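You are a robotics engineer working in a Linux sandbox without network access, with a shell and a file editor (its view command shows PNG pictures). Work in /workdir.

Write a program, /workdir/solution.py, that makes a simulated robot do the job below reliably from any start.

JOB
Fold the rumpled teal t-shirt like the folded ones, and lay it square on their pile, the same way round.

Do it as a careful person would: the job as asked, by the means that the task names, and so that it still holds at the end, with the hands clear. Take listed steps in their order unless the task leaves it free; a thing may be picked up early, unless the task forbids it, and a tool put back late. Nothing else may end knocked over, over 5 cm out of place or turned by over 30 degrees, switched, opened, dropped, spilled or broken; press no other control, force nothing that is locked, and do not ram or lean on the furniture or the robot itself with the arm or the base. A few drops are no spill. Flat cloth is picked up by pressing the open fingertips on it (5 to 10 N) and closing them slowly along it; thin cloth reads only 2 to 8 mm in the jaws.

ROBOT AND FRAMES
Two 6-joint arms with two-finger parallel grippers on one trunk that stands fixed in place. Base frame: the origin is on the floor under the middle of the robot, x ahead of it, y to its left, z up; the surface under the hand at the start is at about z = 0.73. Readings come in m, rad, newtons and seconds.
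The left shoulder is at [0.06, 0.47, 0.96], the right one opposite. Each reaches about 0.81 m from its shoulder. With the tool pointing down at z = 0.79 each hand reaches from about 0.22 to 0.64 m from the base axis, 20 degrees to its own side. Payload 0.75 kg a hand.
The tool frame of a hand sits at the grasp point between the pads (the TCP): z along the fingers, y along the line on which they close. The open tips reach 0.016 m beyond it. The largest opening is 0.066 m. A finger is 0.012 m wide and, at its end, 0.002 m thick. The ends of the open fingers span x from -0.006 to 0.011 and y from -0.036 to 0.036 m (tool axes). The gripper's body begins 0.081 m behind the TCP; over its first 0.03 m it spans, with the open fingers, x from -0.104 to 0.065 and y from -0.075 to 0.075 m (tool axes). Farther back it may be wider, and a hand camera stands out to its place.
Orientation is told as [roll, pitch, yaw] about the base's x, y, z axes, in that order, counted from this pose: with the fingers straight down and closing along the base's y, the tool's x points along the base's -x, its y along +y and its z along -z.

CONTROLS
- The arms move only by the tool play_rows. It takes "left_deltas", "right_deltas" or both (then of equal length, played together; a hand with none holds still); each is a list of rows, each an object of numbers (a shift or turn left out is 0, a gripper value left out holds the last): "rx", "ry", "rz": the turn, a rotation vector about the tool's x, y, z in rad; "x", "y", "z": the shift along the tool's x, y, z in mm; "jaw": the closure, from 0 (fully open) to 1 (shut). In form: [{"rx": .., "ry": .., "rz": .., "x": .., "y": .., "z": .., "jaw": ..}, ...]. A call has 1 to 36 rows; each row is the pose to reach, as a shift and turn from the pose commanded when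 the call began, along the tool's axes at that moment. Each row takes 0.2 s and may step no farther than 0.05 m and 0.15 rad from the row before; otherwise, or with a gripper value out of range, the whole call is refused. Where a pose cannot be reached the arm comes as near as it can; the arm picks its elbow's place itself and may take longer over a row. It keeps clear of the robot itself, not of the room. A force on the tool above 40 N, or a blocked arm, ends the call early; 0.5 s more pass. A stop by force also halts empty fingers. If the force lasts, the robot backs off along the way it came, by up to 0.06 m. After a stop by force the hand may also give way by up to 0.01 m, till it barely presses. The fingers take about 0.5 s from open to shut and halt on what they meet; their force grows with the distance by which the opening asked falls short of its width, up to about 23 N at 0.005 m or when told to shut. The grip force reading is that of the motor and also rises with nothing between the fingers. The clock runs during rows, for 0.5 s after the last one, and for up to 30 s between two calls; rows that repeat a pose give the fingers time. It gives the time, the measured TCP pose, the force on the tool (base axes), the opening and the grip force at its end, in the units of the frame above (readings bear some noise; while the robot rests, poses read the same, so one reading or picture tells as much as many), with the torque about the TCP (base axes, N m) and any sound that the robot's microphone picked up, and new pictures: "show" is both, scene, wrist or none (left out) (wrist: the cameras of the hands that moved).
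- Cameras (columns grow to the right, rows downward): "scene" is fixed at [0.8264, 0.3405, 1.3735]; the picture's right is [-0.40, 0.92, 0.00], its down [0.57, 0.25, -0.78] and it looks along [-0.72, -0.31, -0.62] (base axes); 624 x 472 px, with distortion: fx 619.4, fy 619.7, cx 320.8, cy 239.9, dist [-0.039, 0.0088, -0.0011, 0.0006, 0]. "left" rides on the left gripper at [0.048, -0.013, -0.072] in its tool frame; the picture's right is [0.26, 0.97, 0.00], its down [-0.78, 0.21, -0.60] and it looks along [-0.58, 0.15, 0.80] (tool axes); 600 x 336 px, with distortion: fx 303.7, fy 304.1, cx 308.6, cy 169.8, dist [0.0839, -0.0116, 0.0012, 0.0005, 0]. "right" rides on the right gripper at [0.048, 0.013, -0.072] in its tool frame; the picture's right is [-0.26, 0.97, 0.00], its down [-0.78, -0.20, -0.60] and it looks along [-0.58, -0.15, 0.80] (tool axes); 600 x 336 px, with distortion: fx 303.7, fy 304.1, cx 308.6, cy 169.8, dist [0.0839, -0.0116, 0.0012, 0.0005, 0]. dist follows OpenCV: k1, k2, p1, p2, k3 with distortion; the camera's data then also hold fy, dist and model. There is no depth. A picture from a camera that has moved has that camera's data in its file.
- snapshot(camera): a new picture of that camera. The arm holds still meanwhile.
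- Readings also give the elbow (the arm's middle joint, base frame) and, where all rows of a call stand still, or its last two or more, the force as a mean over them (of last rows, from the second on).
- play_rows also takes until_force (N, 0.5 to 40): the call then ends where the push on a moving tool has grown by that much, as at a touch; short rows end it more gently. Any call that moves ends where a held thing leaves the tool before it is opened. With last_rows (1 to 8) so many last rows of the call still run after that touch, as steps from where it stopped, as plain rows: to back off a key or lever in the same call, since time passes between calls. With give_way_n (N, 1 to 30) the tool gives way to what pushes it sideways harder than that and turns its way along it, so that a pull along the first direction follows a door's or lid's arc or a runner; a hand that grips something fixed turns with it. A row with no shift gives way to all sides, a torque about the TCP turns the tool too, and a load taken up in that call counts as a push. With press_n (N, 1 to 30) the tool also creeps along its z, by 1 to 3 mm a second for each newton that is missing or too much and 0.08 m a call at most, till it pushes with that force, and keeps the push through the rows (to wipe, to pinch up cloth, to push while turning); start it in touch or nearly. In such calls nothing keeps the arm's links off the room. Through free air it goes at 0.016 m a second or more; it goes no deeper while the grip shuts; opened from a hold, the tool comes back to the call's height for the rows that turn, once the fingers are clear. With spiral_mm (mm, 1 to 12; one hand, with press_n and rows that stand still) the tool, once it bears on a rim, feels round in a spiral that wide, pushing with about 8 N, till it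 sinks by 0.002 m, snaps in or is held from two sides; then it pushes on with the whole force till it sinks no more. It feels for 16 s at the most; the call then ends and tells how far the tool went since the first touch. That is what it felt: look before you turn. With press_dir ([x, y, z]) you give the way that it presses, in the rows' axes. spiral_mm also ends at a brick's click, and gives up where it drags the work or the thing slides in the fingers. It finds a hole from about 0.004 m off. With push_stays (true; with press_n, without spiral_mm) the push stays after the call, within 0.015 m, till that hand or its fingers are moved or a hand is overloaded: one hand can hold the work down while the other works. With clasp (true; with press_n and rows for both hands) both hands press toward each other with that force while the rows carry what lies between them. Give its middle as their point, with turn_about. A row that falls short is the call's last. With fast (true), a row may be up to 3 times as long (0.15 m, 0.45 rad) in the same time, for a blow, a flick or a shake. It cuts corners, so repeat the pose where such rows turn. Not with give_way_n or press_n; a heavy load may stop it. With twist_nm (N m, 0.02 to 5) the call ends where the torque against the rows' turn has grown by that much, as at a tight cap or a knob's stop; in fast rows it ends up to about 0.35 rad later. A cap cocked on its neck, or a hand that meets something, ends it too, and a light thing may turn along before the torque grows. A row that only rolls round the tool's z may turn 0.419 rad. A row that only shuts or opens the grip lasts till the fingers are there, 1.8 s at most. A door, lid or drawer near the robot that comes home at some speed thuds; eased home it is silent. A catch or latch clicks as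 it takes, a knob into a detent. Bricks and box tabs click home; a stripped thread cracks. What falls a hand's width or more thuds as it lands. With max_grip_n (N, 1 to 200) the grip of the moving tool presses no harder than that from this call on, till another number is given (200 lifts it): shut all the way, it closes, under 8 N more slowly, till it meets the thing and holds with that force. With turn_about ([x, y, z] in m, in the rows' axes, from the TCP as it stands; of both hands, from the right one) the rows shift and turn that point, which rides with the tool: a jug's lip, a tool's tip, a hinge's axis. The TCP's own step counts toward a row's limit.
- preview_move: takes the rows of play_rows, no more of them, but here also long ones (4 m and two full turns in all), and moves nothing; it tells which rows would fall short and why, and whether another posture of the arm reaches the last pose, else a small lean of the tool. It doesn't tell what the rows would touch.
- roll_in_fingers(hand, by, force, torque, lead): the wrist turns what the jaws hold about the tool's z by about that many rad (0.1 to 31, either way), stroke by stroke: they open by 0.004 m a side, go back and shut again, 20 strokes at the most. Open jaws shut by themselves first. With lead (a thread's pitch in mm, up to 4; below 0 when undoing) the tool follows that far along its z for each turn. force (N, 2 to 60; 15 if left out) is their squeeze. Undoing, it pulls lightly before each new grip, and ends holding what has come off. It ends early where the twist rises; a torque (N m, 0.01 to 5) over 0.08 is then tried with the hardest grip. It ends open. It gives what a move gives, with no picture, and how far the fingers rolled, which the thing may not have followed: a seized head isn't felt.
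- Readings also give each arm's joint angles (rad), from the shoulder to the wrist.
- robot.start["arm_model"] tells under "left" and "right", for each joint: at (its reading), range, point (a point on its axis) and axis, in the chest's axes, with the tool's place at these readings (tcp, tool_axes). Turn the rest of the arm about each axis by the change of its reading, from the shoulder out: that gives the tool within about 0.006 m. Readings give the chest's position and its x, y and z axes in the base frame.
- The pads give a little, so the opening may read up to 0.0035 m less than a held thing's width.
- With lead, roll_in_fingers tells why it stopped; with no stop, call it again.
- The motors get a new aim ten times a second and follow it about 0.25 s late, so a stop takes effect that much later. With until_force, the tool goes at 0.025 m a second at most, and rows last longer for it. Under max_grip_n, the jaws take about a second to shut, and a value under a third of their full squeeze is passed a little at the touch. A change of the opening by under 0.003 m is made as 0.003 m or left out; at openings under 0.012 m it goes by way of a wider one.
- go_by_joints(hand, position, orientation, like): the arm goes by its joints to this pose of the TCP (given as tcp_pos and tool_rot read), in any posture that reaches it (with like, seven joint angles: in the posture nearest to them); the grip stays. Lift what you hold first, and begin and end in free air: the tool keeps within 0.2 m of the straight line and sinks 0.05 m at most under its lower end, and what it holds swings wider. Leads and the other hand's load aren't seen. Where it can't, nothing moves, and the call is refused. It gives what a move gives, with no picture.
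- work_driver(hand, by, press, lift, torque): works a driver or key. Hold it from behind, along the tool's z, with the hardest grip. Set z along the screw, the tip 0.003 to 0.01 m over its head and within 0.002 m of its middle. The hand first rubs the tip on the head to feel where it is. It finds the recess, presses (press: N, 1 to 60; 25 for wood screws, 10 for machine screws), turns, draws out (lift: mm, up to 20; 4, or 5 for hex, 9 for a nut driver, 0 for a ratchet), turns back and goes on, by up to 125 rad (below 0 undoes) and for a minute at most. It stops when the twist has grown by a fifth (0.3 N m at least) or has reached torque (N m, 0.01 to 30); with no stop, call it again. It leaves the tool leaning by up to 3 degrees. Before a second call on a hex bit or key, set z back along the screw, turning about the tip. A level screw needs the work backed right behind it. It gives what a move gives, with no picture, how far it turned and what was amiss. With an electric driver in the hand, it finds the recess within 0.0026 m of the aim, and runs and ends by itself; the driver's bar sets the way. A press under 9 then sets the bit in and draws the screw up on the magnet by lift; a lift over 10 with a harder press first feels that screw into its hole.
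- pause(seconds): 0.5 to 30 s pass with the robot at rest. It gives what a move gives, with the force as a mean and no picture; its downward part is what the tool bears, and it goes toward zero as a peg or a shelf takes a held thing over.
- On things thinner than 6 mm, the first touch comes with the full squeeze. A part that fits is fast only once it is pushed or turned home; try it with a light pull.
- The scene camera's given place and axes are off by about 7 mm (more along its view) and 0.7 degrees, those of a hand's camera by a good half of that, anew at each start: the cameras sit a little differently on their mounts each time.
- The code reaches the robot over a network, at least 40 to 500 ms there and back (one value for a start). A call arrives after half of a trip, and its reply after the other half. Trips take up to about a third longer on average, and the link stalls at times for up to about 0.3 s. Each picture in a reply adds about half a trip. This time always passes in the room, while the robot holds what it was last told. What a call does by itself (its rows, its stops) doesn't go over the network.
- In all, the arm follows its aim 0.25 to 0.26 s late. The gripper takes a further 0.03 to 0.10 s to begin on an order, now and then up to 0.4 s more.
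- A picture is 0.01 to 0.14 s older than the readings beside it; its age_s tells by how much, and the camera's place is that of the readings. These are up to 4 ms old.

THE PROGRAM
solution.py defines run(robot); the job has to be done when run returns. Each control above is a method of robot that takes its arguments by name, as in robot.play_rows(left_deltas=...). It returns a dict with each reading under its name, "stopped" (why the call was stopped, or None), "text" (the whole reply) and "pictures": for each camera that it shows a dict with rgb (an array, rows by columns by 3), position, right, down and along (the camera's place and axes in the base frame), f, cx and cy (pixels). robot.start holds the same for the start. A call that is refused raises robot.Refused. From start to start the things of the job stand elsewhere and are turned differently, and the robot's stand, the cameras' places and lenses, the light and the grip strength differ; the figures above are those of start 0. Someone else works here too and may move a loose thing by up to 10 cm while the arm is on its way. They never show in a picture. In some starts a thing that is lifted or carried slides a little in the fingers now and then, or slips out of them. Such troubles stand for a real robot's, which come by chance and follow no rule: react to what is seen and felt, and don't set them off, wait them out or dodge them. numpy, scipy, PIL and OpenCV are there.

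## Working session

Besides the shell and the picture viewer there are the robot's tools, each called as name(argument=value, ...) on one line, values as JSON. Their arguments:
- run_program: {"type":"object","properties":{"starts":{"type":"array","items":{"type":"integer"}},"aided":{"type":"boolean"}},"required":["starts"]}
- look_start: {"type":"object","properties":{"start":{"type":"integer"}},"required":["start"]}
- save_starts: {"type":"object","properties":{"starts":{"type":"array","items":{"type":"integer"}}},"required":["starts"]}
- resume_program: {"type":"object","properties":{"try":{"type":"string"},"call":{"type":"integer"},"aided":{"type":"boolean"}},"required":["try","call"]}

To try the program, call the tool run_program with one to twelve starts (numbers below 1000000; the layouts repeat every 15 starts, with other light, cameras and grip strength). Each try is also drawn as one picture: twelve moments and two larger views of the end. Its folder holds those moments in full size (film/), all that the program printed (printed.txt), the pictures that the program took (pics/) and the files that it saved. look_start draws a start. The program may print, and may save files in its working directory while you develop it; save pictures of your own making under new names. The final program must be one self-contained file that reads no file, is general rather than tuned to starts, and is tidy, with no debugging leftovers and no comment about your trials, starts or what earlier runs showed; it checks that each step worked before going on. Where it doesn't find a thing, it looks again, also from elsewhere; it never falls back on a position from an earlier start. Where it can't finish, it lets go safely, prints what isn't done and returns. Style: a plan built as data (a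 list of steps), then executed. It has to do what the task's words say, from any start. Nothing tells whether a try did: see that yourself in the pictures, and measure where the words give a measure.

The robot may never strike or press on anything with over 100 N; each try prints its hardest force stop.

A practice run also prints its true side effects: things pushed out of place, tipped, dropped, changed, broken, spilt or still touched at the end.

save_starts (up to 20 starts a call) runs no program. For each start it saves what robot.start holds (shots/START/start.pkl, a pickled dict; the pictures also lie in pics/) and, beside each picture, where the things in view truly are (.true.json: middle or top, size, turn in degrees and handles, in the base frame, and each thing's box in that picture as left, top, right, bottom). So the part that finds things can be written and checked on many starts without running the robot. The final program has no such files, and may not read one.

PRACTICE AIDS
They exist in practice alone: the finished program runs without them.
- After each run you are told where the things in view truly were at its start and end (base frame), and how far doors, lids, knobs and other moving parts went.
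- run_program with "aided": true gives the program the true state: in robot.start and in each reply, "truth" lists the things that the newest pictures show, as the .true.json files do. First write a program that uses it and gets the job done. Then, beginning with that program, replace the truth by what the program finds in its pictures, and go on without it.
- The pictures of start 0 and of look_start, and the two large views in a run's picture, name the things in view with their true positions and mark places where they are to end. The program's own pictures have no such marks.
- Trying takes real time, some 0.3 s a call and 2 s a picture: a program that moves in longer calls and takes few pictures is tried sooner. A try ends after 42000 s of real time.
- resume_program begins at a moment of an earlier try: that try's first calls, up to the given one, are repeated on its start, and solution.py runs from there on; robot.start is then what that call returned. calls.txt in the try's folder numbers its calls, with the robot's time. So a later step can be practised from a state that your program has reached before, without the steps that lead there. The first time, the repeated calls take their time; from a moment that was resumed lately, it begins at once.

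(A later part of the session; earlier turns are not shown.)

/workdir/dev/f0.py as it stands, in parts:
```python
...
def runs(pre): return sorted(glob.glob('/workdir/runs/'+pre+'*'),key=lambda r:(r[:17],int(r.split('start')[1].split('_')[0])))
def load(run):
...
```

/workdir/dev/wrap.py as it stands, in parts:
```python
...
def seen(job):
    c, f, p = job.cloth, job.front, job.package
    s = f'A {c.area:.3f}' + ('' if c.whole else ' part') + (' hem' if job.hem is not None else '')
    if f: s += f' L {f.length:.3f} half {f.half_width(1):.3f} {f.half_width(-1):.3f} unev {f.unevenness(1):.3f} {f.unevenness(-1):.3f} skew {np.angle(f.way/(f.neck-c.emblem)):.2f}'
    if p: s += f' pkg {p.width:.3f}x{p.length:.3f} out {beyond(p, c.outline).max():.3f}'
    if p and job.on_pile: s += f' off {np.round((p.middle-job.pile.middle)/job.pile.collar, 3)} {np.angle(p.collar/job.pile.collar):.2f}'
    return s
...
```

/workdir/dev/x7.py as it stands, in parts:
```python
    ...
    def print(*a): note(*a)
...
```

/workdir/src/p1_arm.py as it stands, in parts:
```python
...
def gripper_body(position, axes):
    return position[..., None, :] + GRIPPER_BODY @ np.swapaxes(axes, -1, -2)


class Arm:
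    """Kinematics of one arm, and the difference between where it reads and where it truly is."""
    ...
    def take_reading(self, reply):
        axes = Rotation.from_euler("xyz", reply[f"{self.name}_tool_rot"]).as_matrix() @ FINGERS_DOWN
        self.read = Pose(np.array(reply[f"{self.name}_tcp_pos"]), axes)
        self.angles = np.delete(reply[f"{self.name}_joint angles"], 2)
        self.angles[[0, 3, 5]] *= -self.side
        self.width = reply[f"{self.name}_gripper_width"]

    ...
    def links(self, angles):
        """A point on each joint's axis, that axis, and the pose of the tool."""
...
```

```bash
cd /workdir; sed -n 1,32p runs/018_start105/trace.txt | cut -c1-230; cat dev/g1.py
```

```text
[1] look n=10 t=2.6 real=7 l:[0.48 0.14 1.15] e=[-3.358  0.94   0.227] F=[-14.6, 5.6, -8.2] w=0.0661 r:[ 0.48 -0.14  1.15] e=[ 1.568 -3.612 -8.219] F=[-5.3, -2.5, -5.3] w=0.0661 right left
[2] look n=6 t=5.0 real=12 l:[0.4 0.3 1.2] e=[ 7.949  0.199 -7.387] F=[11.0, -3.6, 4.2] w=0.0661 r:[ 0.4 -0.3  1.2] e=[ 7.054 -2.421 -6.208] F=[15.8, 2.7, 9.1] w=0.0661 right left
[3] look n=5 t=6.9 real=17 l:[0.28 0.29 1.2 ] e=[ 4.686  2.136 -2.489] F=[11.2, -0.5, 7.4] w=0.0661 r:[ 0.28 -0.29  1.2 ] e=[ 4.997 -5.041 -2.029] F=[10.6, 1.6, 6.1] w=0.0661 right left
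##   [3] 0min A 0.028
## shake_out
##     cost 3.5 [0.41+0.13j 0.32+0.2j ] [146.  72.]
[4] shake_out n=19 t=14.0 real=34 l:[0.329 0.187 0.887] e=[ 1.882 -1.047  6.666] F=[0.8, -0.7, 4.8] w=0.04 r:[0.485 0.07  0.889] e=[ 0.017 -0.42   2.921] F=[-9.4, -13.1, 0.9] w=0.04
[5] shake_out n=4 t=15.5 real=42 l:[0.329 0.187 0.782] e=[ 2.041 -1.085  7.986] F=[1.5, -1.2, 4.8] w=0.04 r:[0.485 0.07  0.784] e=[2.208 1.849 9.449] F=[3.8, 2.6, 3.1] w=0.04 right left
[6] shake_out n=4 t=22.4 real=333 l:[0.329 0.187 0.747] e=[ 6.723 -3.306  9.878] F=[-2.9, 5.4, 12.5] w=0.0061 r:[0.485 0.07  0.749] e=[ 3.168  3.636 11.622] F=[-10.4, -14.4, 7.4] w=0.0038
##     grip [0.0061, 0.0038]
[7] shake_out n=15 t=26.1 real=488 l:[0.677 0.234 1.071] e=[-5.517  1.865 -1.6  ] F=[-15.4, 6.9, -4.1] w=0.0038 r:[ 0.589 -0.039  1.068] e=[  1.47    2.561 -21.346] F=[14.9, 16.8, 1.1] w=0.0034
[8] shake_out n=2 t=27.1 real=537 l:[0.682 0.248 1.071] e=[-2.516  0.015 -1.072] F=[-15.4, 6.6, -3.6] w=0.0038 r:[ 0.584 -0.053  1.068] e=[  1.173   3.833 -21.061] F=[14.0, 15.9, 1.4] w=0.0034
[9] shake_out n=2 t=30.6 real=647 l:[0.702 0.31  1.071] e=[ -4.771 -16.195  -2.154] F=[-12.2, -1.2, -1.8] w=0.0038 r:[ 0.564 -0.115  1.068] e=[ -3.166  10.922 -17.178] F=[13.0, 16.6, -0.1] w=0.0038
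##     span 0.44
[10] shake_out n=11 t=33.5 real=773 l:[0.39  0.418 0.77 ] e=[  3.589 -10.078   6.04 ] F=[-0.6, -7.4, 3.5] w=0.0036 r:[ 0.254 -0.01   0.77 ] e=[ 6.38   8.049 13.624] F=[1.9, 6.9, 4.0] w=0.004
##     held [0.0036, 0.004]
[11] shake_out n=6 t=36.1 real=872 l:[0.375 0.423 0.91 ] e=[-3.064 -3.075 -7.908] F=[1.6, -0.6, -6.3] w=0.0295 r:[ 0.24  -0.006  0.91 ] e=[  0.3    -2.84  -13.704] F=[-0.4, 0.3, -7.0] w=0.0299
[12] look n=11 t=39.0 real=884 l:[0.48 0.14 1.15] e=[2.553 2.767 2.249] F=[-15.2, 6.2, -8.3] w=0.0655 r:[ 0.48 -0.14  1.15] e=[-1.641 -4.695  1.981] F=[-16.6, -5.5, -8.7] w=0.0661 right left
[13] look n=6 t=41.0 real=890 l:[0.4 0.3 1.2] e=[ 6.36  -2.173 -4.665] F=[14.3, -3.8, 7.8] w=0.0655 r:[ 0.4 -0.3  1.2] e=[ 5.245 -1.203 -7.508] F=[15.1, 2.3, 9.1] w=0.0661 right left
[14] look n=5 t=42.9 real=895 l:[0.28 0.29 1.2 ] e=[ 4.497  2.364 -1.567] F=[10.9, 0.8, 6.4] w=0.0655 r:[ 0.28 -0.29  1.2 ] e=[ 4.188 -4.723 -3.729] F=[8.6, 1.0, 4.7] w=0.0661 right left
[15] look n=14 t=46.7 real=906 l:[0.3  0.27 1.15] e=[ 1.066 -0.776 -2.643] F=[6.4, -3.1, 5.1] w=0.0655 r:[ 0.3  -0.27  1.15] e=[ 1.389 -1.324 -0.472] F=[6.6, 3.3, 6.8] w=0.0661 right left
[16] look n=11 t=49.7 real=916 l:[0.53 0.24 1.05] e=[1.032 0.107 2.017] F=[-19.9, 2.2, -5.2] w=0.0655 r:[ 0.53 -0.24  1.05] e=[ 0.426 -1.867  1.151] F=[-20.9, -2.5, -5.3] w=0.0661 right left
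[17] look n=9 t=52.4 real=924 l:[0.38 0.15 1.25] e=[ 5.562 -2.154 -9.879] F=[12.6, -6.6, 10.1] w=0.0655 r:[ 0.38 -0.15  1.25] e=[ 6.691 -1.847 -6.904] F=[12.5, 6.0, 10.2] w=0.0661 right left
[18] look n=12 t=55.6 real=935 l:[0.41 0.13 0.98] e=[-0.077 -1.475  0.757] F=[-14.4, 7.8, -2.3] w=0.0655 r:[ 0.41 -0.13  0.98] e=[ 0.597 -0.894  4.91 ] F=[-11.5, -6.1, -1.6] w=0.0661 right left
[19] look n=12 t=58.9 real=945 l:[0.5  0.2  0.98] e=[ 0.633 -0.149 -5.987] F=[8.6, -7.3, 2.9] w=0.0655 r:[ 0.5  -0.2   0.98] e=[-0.123  0.629 -5.177] F=[9.1, 6.6, 2.5] w=0.0661 right left
[20] look n=13 t=62.3 real=954 l:[0.57 0.25 0.98] e=[ -0.434  -1.281 -17.447] F=[15.4, -7.0, 1.0] w=0.0655 r:[ 0.57 -0.25  0.98] e=[ -0.458   1.017 -16.205] F=[16.5, 7.5, 0.5] w=0.0661 right left
[21] look n=5 t=64.2 real=961 l:[0.54 0.13 0.98] e=[-1.378  1.117  0.401] F=[-14.3, 11.2, -4.8] w=0.0655 r:[ 0.54 -0.13  0.98] e=[-1.68  -1.311  3.593] F=[-15.7, -11.3, -5.8] w=0.0661 right left
[22] look n=5 t=66.0 real=967 l:[0.54 0.29 0.98] e=[-1.485  1.24   3.028] F=[-18.0, 5.0, -5.2] w=0.0655 r:[ 0.54 -0.29  0.98] e=[-0.346  1.398  0.405] F=[-18.5, -5.2, -5.1] w=0.0661 right left
[23] look n=11 t=69.1 real=976 l:[0.37 0.13 1.25] e=[  0.799  -7.38  -10.666] F=[4.7, -12.8, 7.3] w=0.0655 r:[ 0.37 -0.13  1.25] e=[ 3.132  2.046 -6.92 ] F=[6.2, 11.1, 9.3] w=0.0661 right left
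[24] look n=7 t=71.3 real=984 l:[0.29 0.22 1.15] e=[ 0.11  -4.612 -4.04 ] F=[2.6, -8.9, 3.0] w=0.0655 r:[ 0.29 -0.22  1.15] e=[ 0.401  2.718 -1.676] F=[3.6, 9.0, 3.3] w=0.0661 right left
##   [24] 16min A 0.086 hem
## lay_flat
# synthetic pipeline through the planner
exec(open('/workdir/dev/f0.py').read())
sys.path.insert(0,'/workdir/dev'); from dry import Fake
def synth(poly,emblem=None,z=0.735):
    c=Cloth.__new__(Cloth); g=CLOTH_GRID; i=(np.array(poly)-g.low)/g.cell
    m=cv2.fillPoly(np.zeros(g.shape,np.uint8),[np.round(np.stack([i.imag,i.real],1)).astype(np.int32)],1)>0
    c.mask=m; c.area=m.sum()*4e-6; c.whole=True; c.middle=g.points[m].mean(); c.depth=g.depth(m); c.outline=evenly(g.place_of(outline_of(m))); c.emblem=emblem; c.z=z
    return c
Cloth.has_moved=lambda s,v:False
def half(w): return np.array([0.159j,0.29+0.159j,0.27+0.21j,0.34+0.24j,0.395+0.15j,0.43+0.055j,0.42] if w is None else [1j*w,0.412+1j*w,0.43+0.055j,0.42])
def shirt(hem,way,l=None,r=None): return hem+way*np.r_[half(l),half(r).conj()[::-1]]
T=[]
R=[r for r in runs('011') if len(sys.argv)<2 or r[-3:] in sys.argv[1:]]
for r in R:
    log,arms,views=load(r); S=state(r); V=views(4,5,6)
    f=Fake(globals(),log[0]); job=Job(f); job.table=S['table']; job.pile=job.home=Folded(*S['pile']); job.views_from(OVERVIEWS[-1:])
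    job.cloth=Cloth(V,0.75)
    t=Tile(V,0.52-0.08j,0.52,0.73,380,r[-3:]); t.line(ROOM_GRID.place_of(outline_of(job.room()>0)),(255,255,255),True)
    M=[]; P=job.perform
    def perform(move,*a): M.append(move); print('  %.1f'%move.cost,'(%.0fs)'%(time.time()-t0),end=''); P(move,*a); job.views_from(OVERVIEWS)
    job.perform=perform; print(r[-3:],'eff %.1f'%job.pinch_effort(*job.cloth.tips(0.024),LOOSE),end='')
    def frame():
        h,p=M[-1].holds[-1],M[-1].holds[-2]; return h.middle,unit(p.middle-h.middle),h.line
    def setf(hem,way,l=None,r=None,col=(0,0,255)):
        p=shirt(hem,way,l,r); job.cloth=synth(p,hem+way*0.284); job.front=Front(job.cloth,hem+way*0.43); t.line(p,col,True)
    if not job.is_at_hand():
        t0=time.time(); tips=job.cloth.tips(0.024); job.fetch(); a,b=M[-1].holds[0].middle,M[-1].holds[-1].middle; t.line([a,b],(0,255,255)); o=max(tips,key=lambda p:abs(p-a))
        if abs(o-b)>0.44: o=b+0.44*unit(o-b)
        job.cloth=synth([b,(o+b)/2+0.2j*(o-b),o,(o+b)/2-0.2j*(o-b)]); job.held=()
    t0=time.time(); job.shake_out(); m,a,l=frame(); t.line(m+a*np.array([0.22j,-0.22j,0.25-0.16j,0.25+0.16j]),(0,0,0),True)
    job.hem=m+a*np.array([0.25-0.159j,0.25+0.159j]); job.cloth.emblem=None
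    t0=time.time(); job.lay_flat(); m,a,l=frame(); setf(m,a); F=job.front
    t0=time.time(); job.fold_side(); m,a,l=frame(); p=M[-1].holds[0]; way=F.way*l/p.line; side=int(np.sign(((p.middle-F.place(0))/F.way).imag))
    hem=m+a*0.073-way*0.205; setf(hem,way,*((0.093,None) if side>0 else (None,0.093)),col=(255,0,0))
    t0=time.time(); job.tuck_side(); setf(hem,way,0.093,0.093,(255,0,0))
    t0=time.time(); job.halve(); m,a,l=frame(); job.package=Folded(m+a*0.095,a,0.186,0.226,0.75); t.line(box(job.package),(0,255,0),True)
    st=job.station(); t.line(box(st),(0,128,255),True); print('  station',np.round((st.middle-job.home.middle)/job.home.collar,2),'%.1f'%job.stack_effort(st),end='')
    job.pile=st; t0=time.time(); job.stack()
    print('  bad',f.bad,'t',round(f.t)); T.append(t)
sheet(T,4)
```

```bash
cd /workdir; cat > dev/v6.py <<'E'
exec(open('/workdir/dev/f0.py').read())
import re
for r in runs(sys.argv[1]):
    if not os.path.exists(r+'/log.pkl'): continue
    log=pickle.load(open(r+'/log.pkl','rb')); arms=[Arm('left',1),Arm('right',-1)]; seen=set()
    for i,o in enumerate(log):
        for a in arms:
            t=' '.join(str(v) for k,v in o.items() if (k.startswith(a.name+' hand out') or k=='stopped' and a.name in str(v)))
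            if "robot's body" in t:
                a.take_reading(o); P=a.links(a.angles)[0]; B=gripper_body(*a.read); key=tuple(np.round(a.read.position,2))
                if key in seen: continue
                seen.add(key)
                print(r[-12:],i,a.name[0],'tcp',a.read.position,'z',a.read.axes[:,2].round(2),'elbow',P[2],'wrist',P[4],'body',B[B[:,0].argmin()],'q',a.angles.round(1),'blocked' if 'blocked' in t else 'meet')
E
python3 dev/v6.py 01 | cut -c1-220 | head -40; ls runs/018_start107/film
```

```text
012_start114 18 l tcp [0.211 0.083 0.769] z [-0.26 -0.09 -0.96] elbow [0.163 0.282 1.178] wrist [0.262 0.1   0.961] body [0.154 0.102 0.867] q [-1.1  0.6  1.8 -0.4  0.8  0.5] blocked
018_start105 30 r tcp [0.191 0.14  0.766] z [-0.58  0.47 -0.67] elbow [ 0.189 -0.2    1.025] wrist [0.306 0.046 0.899] body [0.15  0.079 0.88 ] q [ 1.1  1.2  0.8  0.9  1.1 -2.2] meet
018_start105 46 r tcp [0.167 0.144 0.857] z [-0.23  0.26 -0.94] elbow [ 0.134 -0.196  1.074] wrist [0.212 0.092 1.044] body [0.079 0.087 0.99 ] q [ 1.3  1.   0.7  0.3  1.3 -2.3] meet
018_start105 78 r tcp [0.183 0.143 0.853] z [-0.56  0.4  -0.73] elbow [ 0.176 -0.205  1.06 ] wrist [0.294 0.064 0.998] body [0.148 0.128 0.982] q [ 1.2  1.   0.7  0.8  1.3 -1.6] meet
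018_start105 94 r tcp [0.168 0.151 0.857] z [-0.22  0.25 -0.94] elbow [ 0.135 -0.189  1.056] wrist [0.212 0.1   1.045] body [0.078 0.102 0.991] q [ 1.3  1.1  0.6  0.3  1.3 -2.2] meet
018_start105 174 r tcp [0.167 0.134 0.856] z [-0.23  0.25 -0.94] elbow [ 0.134 -0.202  1.088] wrist [0.213 0.084 1.045] body [0.08  0.078 0.99 ] q [ 1.3  0.9  0.8  0.3  1.3 -2.3] meet
018_start105 190 r tcp [0.165 0.138 0.857] z [-0.24  0.25 -0.94] elbow [ 0.134 -0.199  1.081] wrist [0.213 0.088 1.045] body [0.079 0.082 0.991] q [ 1.3  1.   0.7  0.3  1.3 -2.3] meet
018_start107 20 r tcp [ 0.2   -0.108  0.751] z [-0.55  0.09 -0.83] elbow [ 0.2   -0.277  1.151] wrist [ 0.311 -0.125  0.917] body [ 0.166 -0.173  0.865] q [0.9 0.7 1.8 0.6 1.1 2.9] blocked
018_start107 58 l tcp [0.2   0.004 0.769] z [-0.62 -0.05 -0.78] elbow [0.198 0.231 1.091] wrist [0.324 0.014 0.926] body [0.191 0.011 0.879] q [-1.   0.9  1.2 -0.6  1.4 -0.4] blocked
018_start111 83 r tcp [ 0.294 -0.242  0.761] z [ 0.55 -0.03 -0.83] elbow [ 0.14  -0.318  1.213] wrist [ 0.183 -0.237  0.927] body [ 0.15  -0.236  0.905] q [ 1.1  0.4  2.4 -1.5  0.5  1. ] meet
00_0s.png
01_23s.png
02_51s.png
03_73s.png
04_103s.png
05_136s.png
06_177s.png
07_214s.png
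08_274s.png
09_328s.png
10_409s.png
11_468s.png
```

View /workdir/start0/pics/000_scene.png

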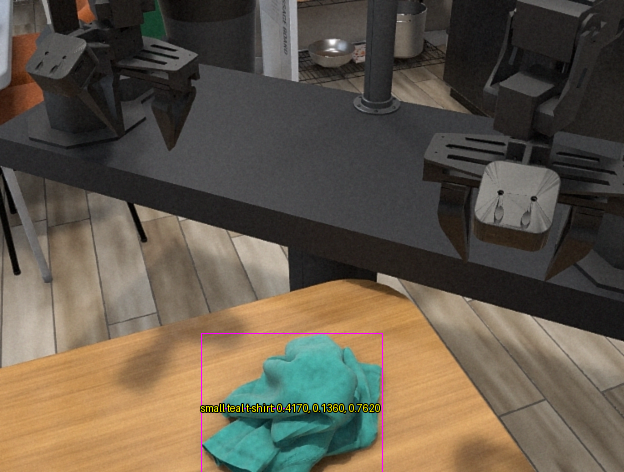

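```bash
cd /workdir; cat > dev/chain.py <<'E'
import numpy as np
def sim(way,damp,mu=0.6,L=0.44,n=23,step=0.045,dt=0.002):
    pts=[complex(*way[0])]
    for a,b in zip(way,way[1:]):
        a,b=complex(*a),complex(*b); k=int(np.ceil(abs(b-a)/step-1e-9)); pts+=[a+(b-a)*i/k for i in range(1,k+1)]
    pts=np.array(pts); T=0.2*np.arange(len(pts)); l=L/(n-1)
    x=pts[0]-1j*l*np.arange(n); v=0*x; h=pts[0]; touch=None
    for t in np.arange(0,T[-1]+0.6,dt):
        h+=(np.interp(t,T,pts)-h)*dt/0.1
        v+=-9.81j*dt-damp*v*dt; p=x+v*dt; p[0]=h
        for it in range(30):
            for o in (0,1):
                d=p[o+1::2][:(n-o)//2]-p[o:-1:2]; c=d*(1-l/abs(d)); c=np.where(abs(d)>l,c,c*0.3)
                w=np.ones(len(c)); w[0]=0 if o==0 else 1
                p[o:-1:2]+=c*w/(1+w); p[o+1::2][:(n-o)//2]-=c/(1+w)
            pen=np.maximum(-p.imag,0); sl=(p-x).real; p=p+1j*pen-np.sign(sl)*np.minimum(abs(sl),mu*pen)
        v=(p-x)/dt; x=p
        if touch is None and x.imag.min()<1e-4: touch=x[-1].real
    return touch,x[-1].real,x.real.max()
tail=[(0.04,0.05),(0,0.02)]
from multiprocessing import Pool
W={'now':[(0.41,0.45),(0.29,0.35)],'a':[(0.27,0.47),(0.40,0.47),(0.30,0.34)],'b':[(0.22,0.47),(0.35,0.47),(0.27,0.32)],'c':[(0.24,0.46),(0.37,0.46),(0.30,0.35)],
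'd':[(0.2,0.46),(0.335,0.455),(0.29,0.33)],'e':[(0.26,0.46),(0.35,0.455),(0.29,0.335)],'f':[(0.215,0.47),(0.35,0.47),(0.33,0.39),(0.27,0.32)],'g':[(0.245,0.46),(0.38,0.46),(0.35,0.38)]}
def f(a): return sim(W[a[0]]+tail,a[1])
J=[(k,d) for k in W for d in (0.5,3,8)]
R=Pool(2).map(f,J)
for k in W: print(k,'   '.join('%.3f %.3f %.3f'%r for j,r in zip(J,R) if j[0]==k))
E
time python3 dev/chain.py
```

```text
now 0.410 0.385 0.405   0.410 0.395 0.415   0.410 0.396 0.416
a 0.485 0.395 0.395   0.418 0.396 0.416   0.354 0.355 0.395
b 0.427 0.394 0.394   0.358 0.367 0.387   0.299 0.302 0.342
c 0.426 0.375 0.395   0.362 0.356 0.396   0.309 0.312 0.372
d 0.371 0.356 0.376   0.328 0.316 0.356   0.281 0.276 0.336
e 0.373 0.381 0.401   0.336 0.338 0.378   0.301 0.276 0.336
f 0.421 0.380 0.400   0.354 0.354 0.394   0.295 0.276 0.336
g 0.430 0.396 0.416   0.368 0.356 0.396   0.315 0.276 0.336
real	0m24.304s
user	0m47.797s
sys	0m0.029s
```

```bash
cd /workdir; wc -l src/*.py; ls dev; ls runs | tail -30
```

```text
  263 src/p1_arm.py
  260 src/p2_view.py
  268 src/p3_find.py
  207 src/p4_plan.py
  475 src/p5_job.py
 1473 total
base0.py
base1.py
c1.py
c2.py
c3.py
cal0.py
cal1.py
cal2.py
chain.py
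dry.py
e1.py
e2.py
e3.py
e4.py
e5.py
e6.py
e7.py
err_31.pkl
err_46.pkl
f0.py
f1.py
f10.py
f11.py
f12.py
f2.py
f3.py
f4.py
f5.py
f6.py
f7.py
f8.py
f9.py
fake.py
fake_truth.py
g1.py
g2.py
g3.py
mk.sh
sheet.py
sub.py
t1.py
t10.py
t2.py
t3.py
t4.py
t5.py
t6.py
t7.py
t8.py
t9.py
v1.py
v2.py
v3.py
v4.py
v5.py
v6.py
vis0.py
wrap.py
x1.py
x2.py
x3.py
x4.py
x5.py
x6.py
x7.py
x8.py
y.py
012_start111
012_start113
012_start114
013_start113
014_start113
015_start105
015_start107
015_start109
015_start110
015_start111
015_start112
016_start105
016_start107
016_start108
016_start109
016_start112
016_start115
017_start113
018_start105
018_start107
018_start111
018_start113
018_start115
018_start116
019_start107
019_start110
019_start111
019_start113
019_start114
019_start115
```

```bash
cd /workdir; cat src/p1_arm.py
```

```text
"""Fold the teal t-shirt like the ones on the pile and lay it square on top of them.

The arms are first calibrated against the grain of the table. The shirt is shaken out, laid flat by
its hem, folded under on both sides and halved. It takes both hands to lay it down neatly, so the
pile is drawn within their reach on its board and slid back afterwards. After every step the robot
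looks at the shirt and goes on from the furthest step of PLAN whose result it sees.

Points on the table are complex numbers x + iy in the base frame; a direction is one of length 1.
"""
from collections import namedtuple
from functools import partial

import cv2
import numpy as np
from scipy.ndimage import maximum_filter
from scipy.spatial.transform import Rotation

TABLE_Z = 0.73
UP = np.array([0.0, 0.0, 1.0])


class Setback(Exception):
    """A step did not work out."""


# ---------------------------------------------------------------- geometry

def at(point, z):
    point = np.asarray(point)
    return np.stack(np.broadcast_arrays(point.real, point.imag, z), -1).astype(float)


def flat(position):
    return position[..., 0] + 1j * position[..., 1]


def unit(vector):
    return vector / np.abs(vector)


def turn(vector):
    return Rotation.from_rotvec(vector).as_matrix()


def turn_between(first, second):
    """The rotation vector, in the axes of `first`, that leads to `second`."""
    return Rotation.from_matrix(first.T @ second).as_rotvec()


def excess(value):
    return np.maximum(value, 0.0) ** 2


FINGERS_DOWN = np.diag([-1.0, 1.0, -1.0])


def tool_axes(yaw, pitch=0.0, roll=0.0):
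    """The hand's camera faces `yaw`; the fingers lean ahead by `pitch` and to the left by `roll`."""
    angles = np.stack(np.broadcast_arrays(yaw, -np.asarray(pitch), roll), -1)
    matrices = Rotation.from_euler("ZYX", angles.reshape(-1, 3)).as_matrix()
    return matrices.reshape(angles.shape[:-1] + (3, 3)) @ FINGERS_DOWN


# ---------------------------------------------------------------- arms

ELBOW = np.array([0.0596, 0.0, 0.3])
UPPER_ARM, ELBOW_OFFSET = np.linalg.norm(ELBOW), np.arctan2(ELBOW[0], ELBOW[2])
FOREARM, HAND, FINGERTIP, JAW_SPAN = 0.3, 0.2, 0.016, 0.066
WRIST_REACH, FULL_STRETCH = 0.58, 0.598
STAND_FRONT, STAND_TOP = 0.175, 0.85
GRIPPER_BODY = np.array([(x, side * y, z) for side in (1, -1) for x, y, z in (
    (0.068, 0.03, -0.081), (0.03, 0.075, -0.081), (-0.03, 0.075, -0.081), (-0.104, 0.03, -0.081),
    (-0.118, 0.02, -0.12), (0.07, 0.02, -0.12), (0.0, 0.055, -0.04), (0.0, 0.04, -HAND))])
# Expected size of an arm's errors: joint offsets, shift and tilt of its base, shift and turn of its camera.
ERROR_SIZES = np.array([0.01, 0.01, 0.012, 0.04, 0.04, 0.07] + [0.004, 0.004, 0.012, 0.004, 0.004]
                       + [0.004] * 3 + [0.007] * 3)
ARM_ERRORS = 11

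Pose = namedtuple("Pose", "position axes")


def gripper_body(position, axes):
    return position[..., None, :] + GRIPPER_BODY @ np.swapaxes(axes, -1, -2)


class Arm:
    """Kinematics of one arm, and the difference between where it reads and where it truly is."""

    def __init__(self, name, side):
        self.name, self.side = name, side
        self.shoulder = np.array([0.06, 0.47 * side, 0.96])
        self.errors = np.zeros(len(ERROR_SIZES))
        self.opening = JAW_SPAN
        self.read = self.angles = self.width = self.command = self.goal = self.trim = self.fingers = None

    def take_reading(self, reply):
        axes = Rotation.from_euler("xyz", reply[f"{self.name}_tool_rot"]).as_matrix() @ FINGERS_DOWN
        self.read = Pose(np.array(reply[f"{self.name}_tcp_pos"]), axes)
        self.angles = np.delete(reply[f"{self.name}_joint angles"], 2)
        self.angles[[0, 3, 5]] *= -self.side
        self.width = reply[f"{self.name}_gripper_width"]

    def stay(self):
        """Take the place where the hand has come to rest as the one commanded."""
        self.command, self.goal, self.trim = self.read, self.pose(), np.zeros(3)

    def settle(self):
        """From now on make up for how far the hand rests from its goal; False if that is too far."""
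        miss = self.goal.position - self.pose().position
        close = np.linalg.norm(miss) < 0.035
        self.trim = self.trim + close * miss
        return close

    def links(self, angles):
        """A point on each joint's axis, that axis, and the pose of the tool."""
        position, axes, points, hinges = self.shoulder, np.eye(3), [], []
        for angle, hinge, link in zip(angles, np.eye(3)[[2, 1, 1, 2, 1, 2]],
                                      (0 * UP, ELBOW, FOREARM * UP, 0 * UP, 0 * UP, HAND * UP)):
            points.append(position)
            hinges.append(axes @ hinge)
            axes = axes @ turn(angle * hinge)
            position = position + axes @ link
        return np.array(points), np.array(hinges), Pose(position, axes)

    def solve(self, position, axes):
        """Joint angles for any number of poses, and the distance of the wrist from the shoulder."""
        wrist = position - HAND * axes[..., 2] - self.shoulder
        distance = np.linalg.norm(wrist, axis=-1)
        swing = np.angle(flat(wrist))
        bend = np.arccos(np.clip((distance ** 2 - UPPER_ARM ** 2 - FOREARM ** 2) / (2 * UPPER_ARM * FOREARM), -1, 1))
        lean = np.arctan2(np.abs(flat(wrist)), wrist[..., 2]) - np.angle(UPPER_ARM + FOREARM * np.exp(1j * bend))
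        out = np.exp(1j * swing)
        forearm = np.stack([at(out * np.cos(lean + bend), -np.sin(lean + bend)), at(1j * out, 0.0),
                            at(out * np.sin(lean + bend), np.cos(lean + bend))], -2)
        hand = forearm @ axes
        return np.stack([swing, lean - ELBOW_OFFSET, bend + ELBOW_OFFSET,
                         np.arctan2(hand[..., 1, 2], hand[..., 0, 2]), np.arccos(np.clip(hand[..., 2, 2], -1, 1)),
                         np.arctan2(hand[..., 2, 1], -hand[..., 2, 0])], -1), distance

    def strain(self, position, axes, floor=TABLE_Z):
        """Grows from 0 as a pose nears the arm's limits or the gripper nears the floor or the stand."""
        angles, distance = self.solve(position, axes)
        body = gripper_body(position, axes)
        off_stand = np.maximum(body[..., 0] - STAND_FRONT, body[..., 2] - STAND_TOP).min(-1)
        return (excess((distance - WRIST_REACH) / 0.015) + excess((np.abs(angles[..., 0]) - 1.6) / 0.2)
                + excess((angles[..., 1] - 1.12) / 0.07)
                + excess((angles[..., 2] - 2.9) / 0.12) + excess((np.abs(angles[..., 3]) - 2.0) / 0.4)
                + excess((angles[..., 4] - 2.0) / 0.12) + excess((0.45 - angles[..., 4]) / 0.2)
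                + excess((np.abs(angles[..., 5]) - 2.8) / 0.15)
                + excess((floor + 0.03 - body[..., 2].min(-1)) / 0.012) + excess((0.025 - off_stand) / 0.01))

    def error_slope(self, angles, point):
        """How each of the errors shifts and turns something that rides on the hand at this point."""
        points, hinges, tool = self.links(angles)
        eye, zero = np.eye(3), np.zeros((3, 3))
        tilt = np.cross(eye[:2], point - at(0.4, TABLE_Z)).T
        return np.block([[np.cross(hinges, point - points).T, eye, tilt, tool.axes, zero],
                         [hinges.T, zero, eye[:, :2], zero, tool.axes]])

    def corrected(self, pose, angles, sign):
        twist = sign * self.error_slope(angles, pose.position)[:, :ARM_ERRORS] @ self.errors[:ARM_ERRORS]
        return Pose(pose.position + twist[:3], turn(twist[3:]) @ pose.axes)

    def pose(self):
        """Where the tool truly is."""
        return self.corrected(self.read, self.angles, 1)

    def aim(self, pose):
        """The pose to command so that the tool truly comes to this one, as far as the arm is long enough."""
        position, axes = self.corrected(pose, self.solve(*pose)[0], -1)
        wrist = position + self.trim - HAND * axes[:, 2] - self.shoulder
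        return Pose(position + self.trim - wrist * max(1 - FULL_STRETCH / np.linalg.norm(wrist), 0.0), axes)


# ---------------------------------------------------------------- motion

ROW_SHIFT, ROW_TURN, ROWS_PER_CALL = 0.045, 0.135, 36
CLEAR_HEIGHT = 0.88

# Where the hands go next ({arm: Pose}), how wide they open on the way, and in how many rows at least.
Way = namedtuple("Way", "poses opening rows", defaults=(None, 1))


def rows_needed(first, second):
    return max(np.linalg.norm(second.position - first.position) / ROW_SHIFT,
               np.linalg.norm(turn_between(first.axes, second.axes)) / ROW_TURN)


def straight(arm, start, end, share):
    return Pose(start.position + share * (end.position - start.position),
                start.axes @ turn(share * turn_between(start.axes, end.axes)))


def by_joints(arm, start, end, share):
    """Between two poses in free air; the hand does not dip on the way."""
    first, last = arm.solve(*start)[0], arm.solve(*end)[0]
    position, axes = arm.links(first + share * (last - first))[2]
    lowest = min(start.position[2] + share * (end.position[2] - start.position[2]), 1.0)
    return Pose(position + max(lowest - position[2], 0.0) * UP, axes)


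class Body:
    """Moves both arms through true poses and keeps their readings."""

    def __init__(self, robot):
        self.robot = robot
        self.arms = self.left, self.right = Arm("left", 1), Arm("right", -1)
        self.reply = robot.start
        for arm in self.arms:
            arm.take_reading(robot.start)
            arm.stay()

    def move(self, *ways, between=straight, show=None, **options):
        """Go through the ways; returns why the robot stopped early, or None."""
        arms = [arm for arm in self.arms if any(arm in way.poses for way in ways)]
        paths = {arm: [(arm.goal, arm.opening)] for arm in arms}
        for way in ways:
            ends = {arm: (paths[arm][-1][0], way.poses.get(arm) or paths[arm][-1][0]) for arm in arms}
            samples = [[between(arm, *ends[arm], k / 8) for k in range(9)] for arm in arms]
            count = max(way.rows, int(np.ceil(8 * max(rows_needed(*pair) for poses in samples
                                                      for pair in zip(poses, poses[1:])))))
            for arm in arms:
                before = paths[arm][-1][1]
                after = way.opening if way.opening is not None and arm in way.poses else before
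                paths[arm] += [(between(arm, *ends[arm], k / count), before + (after - before) * k / count)
                               for k in range(1, count + 1)]
        return self.play({arm: path[1:] for arm, path in paths.items()}, show, **options)

    def play(self, paths, show=None, **options):
        length = len(next(iter(paths.values())))
        for first in range(0, length, ROWS_PER_CALL):
            call = dict(options)
            if show and first + ROWS_PER_CALL >= length:
                call["show"] = show
            for arm, path in paths.items():
                call[f"{arm.name}_deltas"] = self.rows(arm, path[first:first + ROWS_PER_CALL])
            self.reply = self.robot.play_rows(**call)
            for arm in self.arms:
                arm.take_reading(self.reply)
            short = [arm for arm in paths if any(key.startswith(f"{arm.name} hand out") for key in self.reply)]
            behind = max(np.linalg.norm(arm.read.position - arm.command.position) for arm in paths) > 0.04
            stopped = self.reply["stopped"] or ("a hand fell short" if short and behind else None)
            for arm in paths if stopped else short:
                arm.stay()
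            if stopped:
                return stopped
        return None

    @staticmethod
    def rows(arm, path):
        origin, rows = arm.command, []
        for arm.goal, arm.opening in path:
            aim = arm.aim(arm.goal)
            arm.command = straight(arm, arm.command, aim, 1 / max(rows_needed(arm.command, aim) / 1.08, 1))
            numbers = [*1000 * origin.axes.T @ (arm.command.position - origin.position),
                       *turn_between(origin.axes, arm.command.axes), np.clip(1 - arm.opening / JAW_SPAN, 0, 1)]
            rows.append(dict(zip(("x", "y", "z", "rx", "ry", "rz", "jaw"), map(float, numbers))))
        return rows

    def views(self):
        """The hand cameras' pictures of the last reply."""
        pictures = self.reply.get("pictures") or {}
        return [View(arm, pictures[arm.name]) for arm in self.arms if arm.name in pictures]
```

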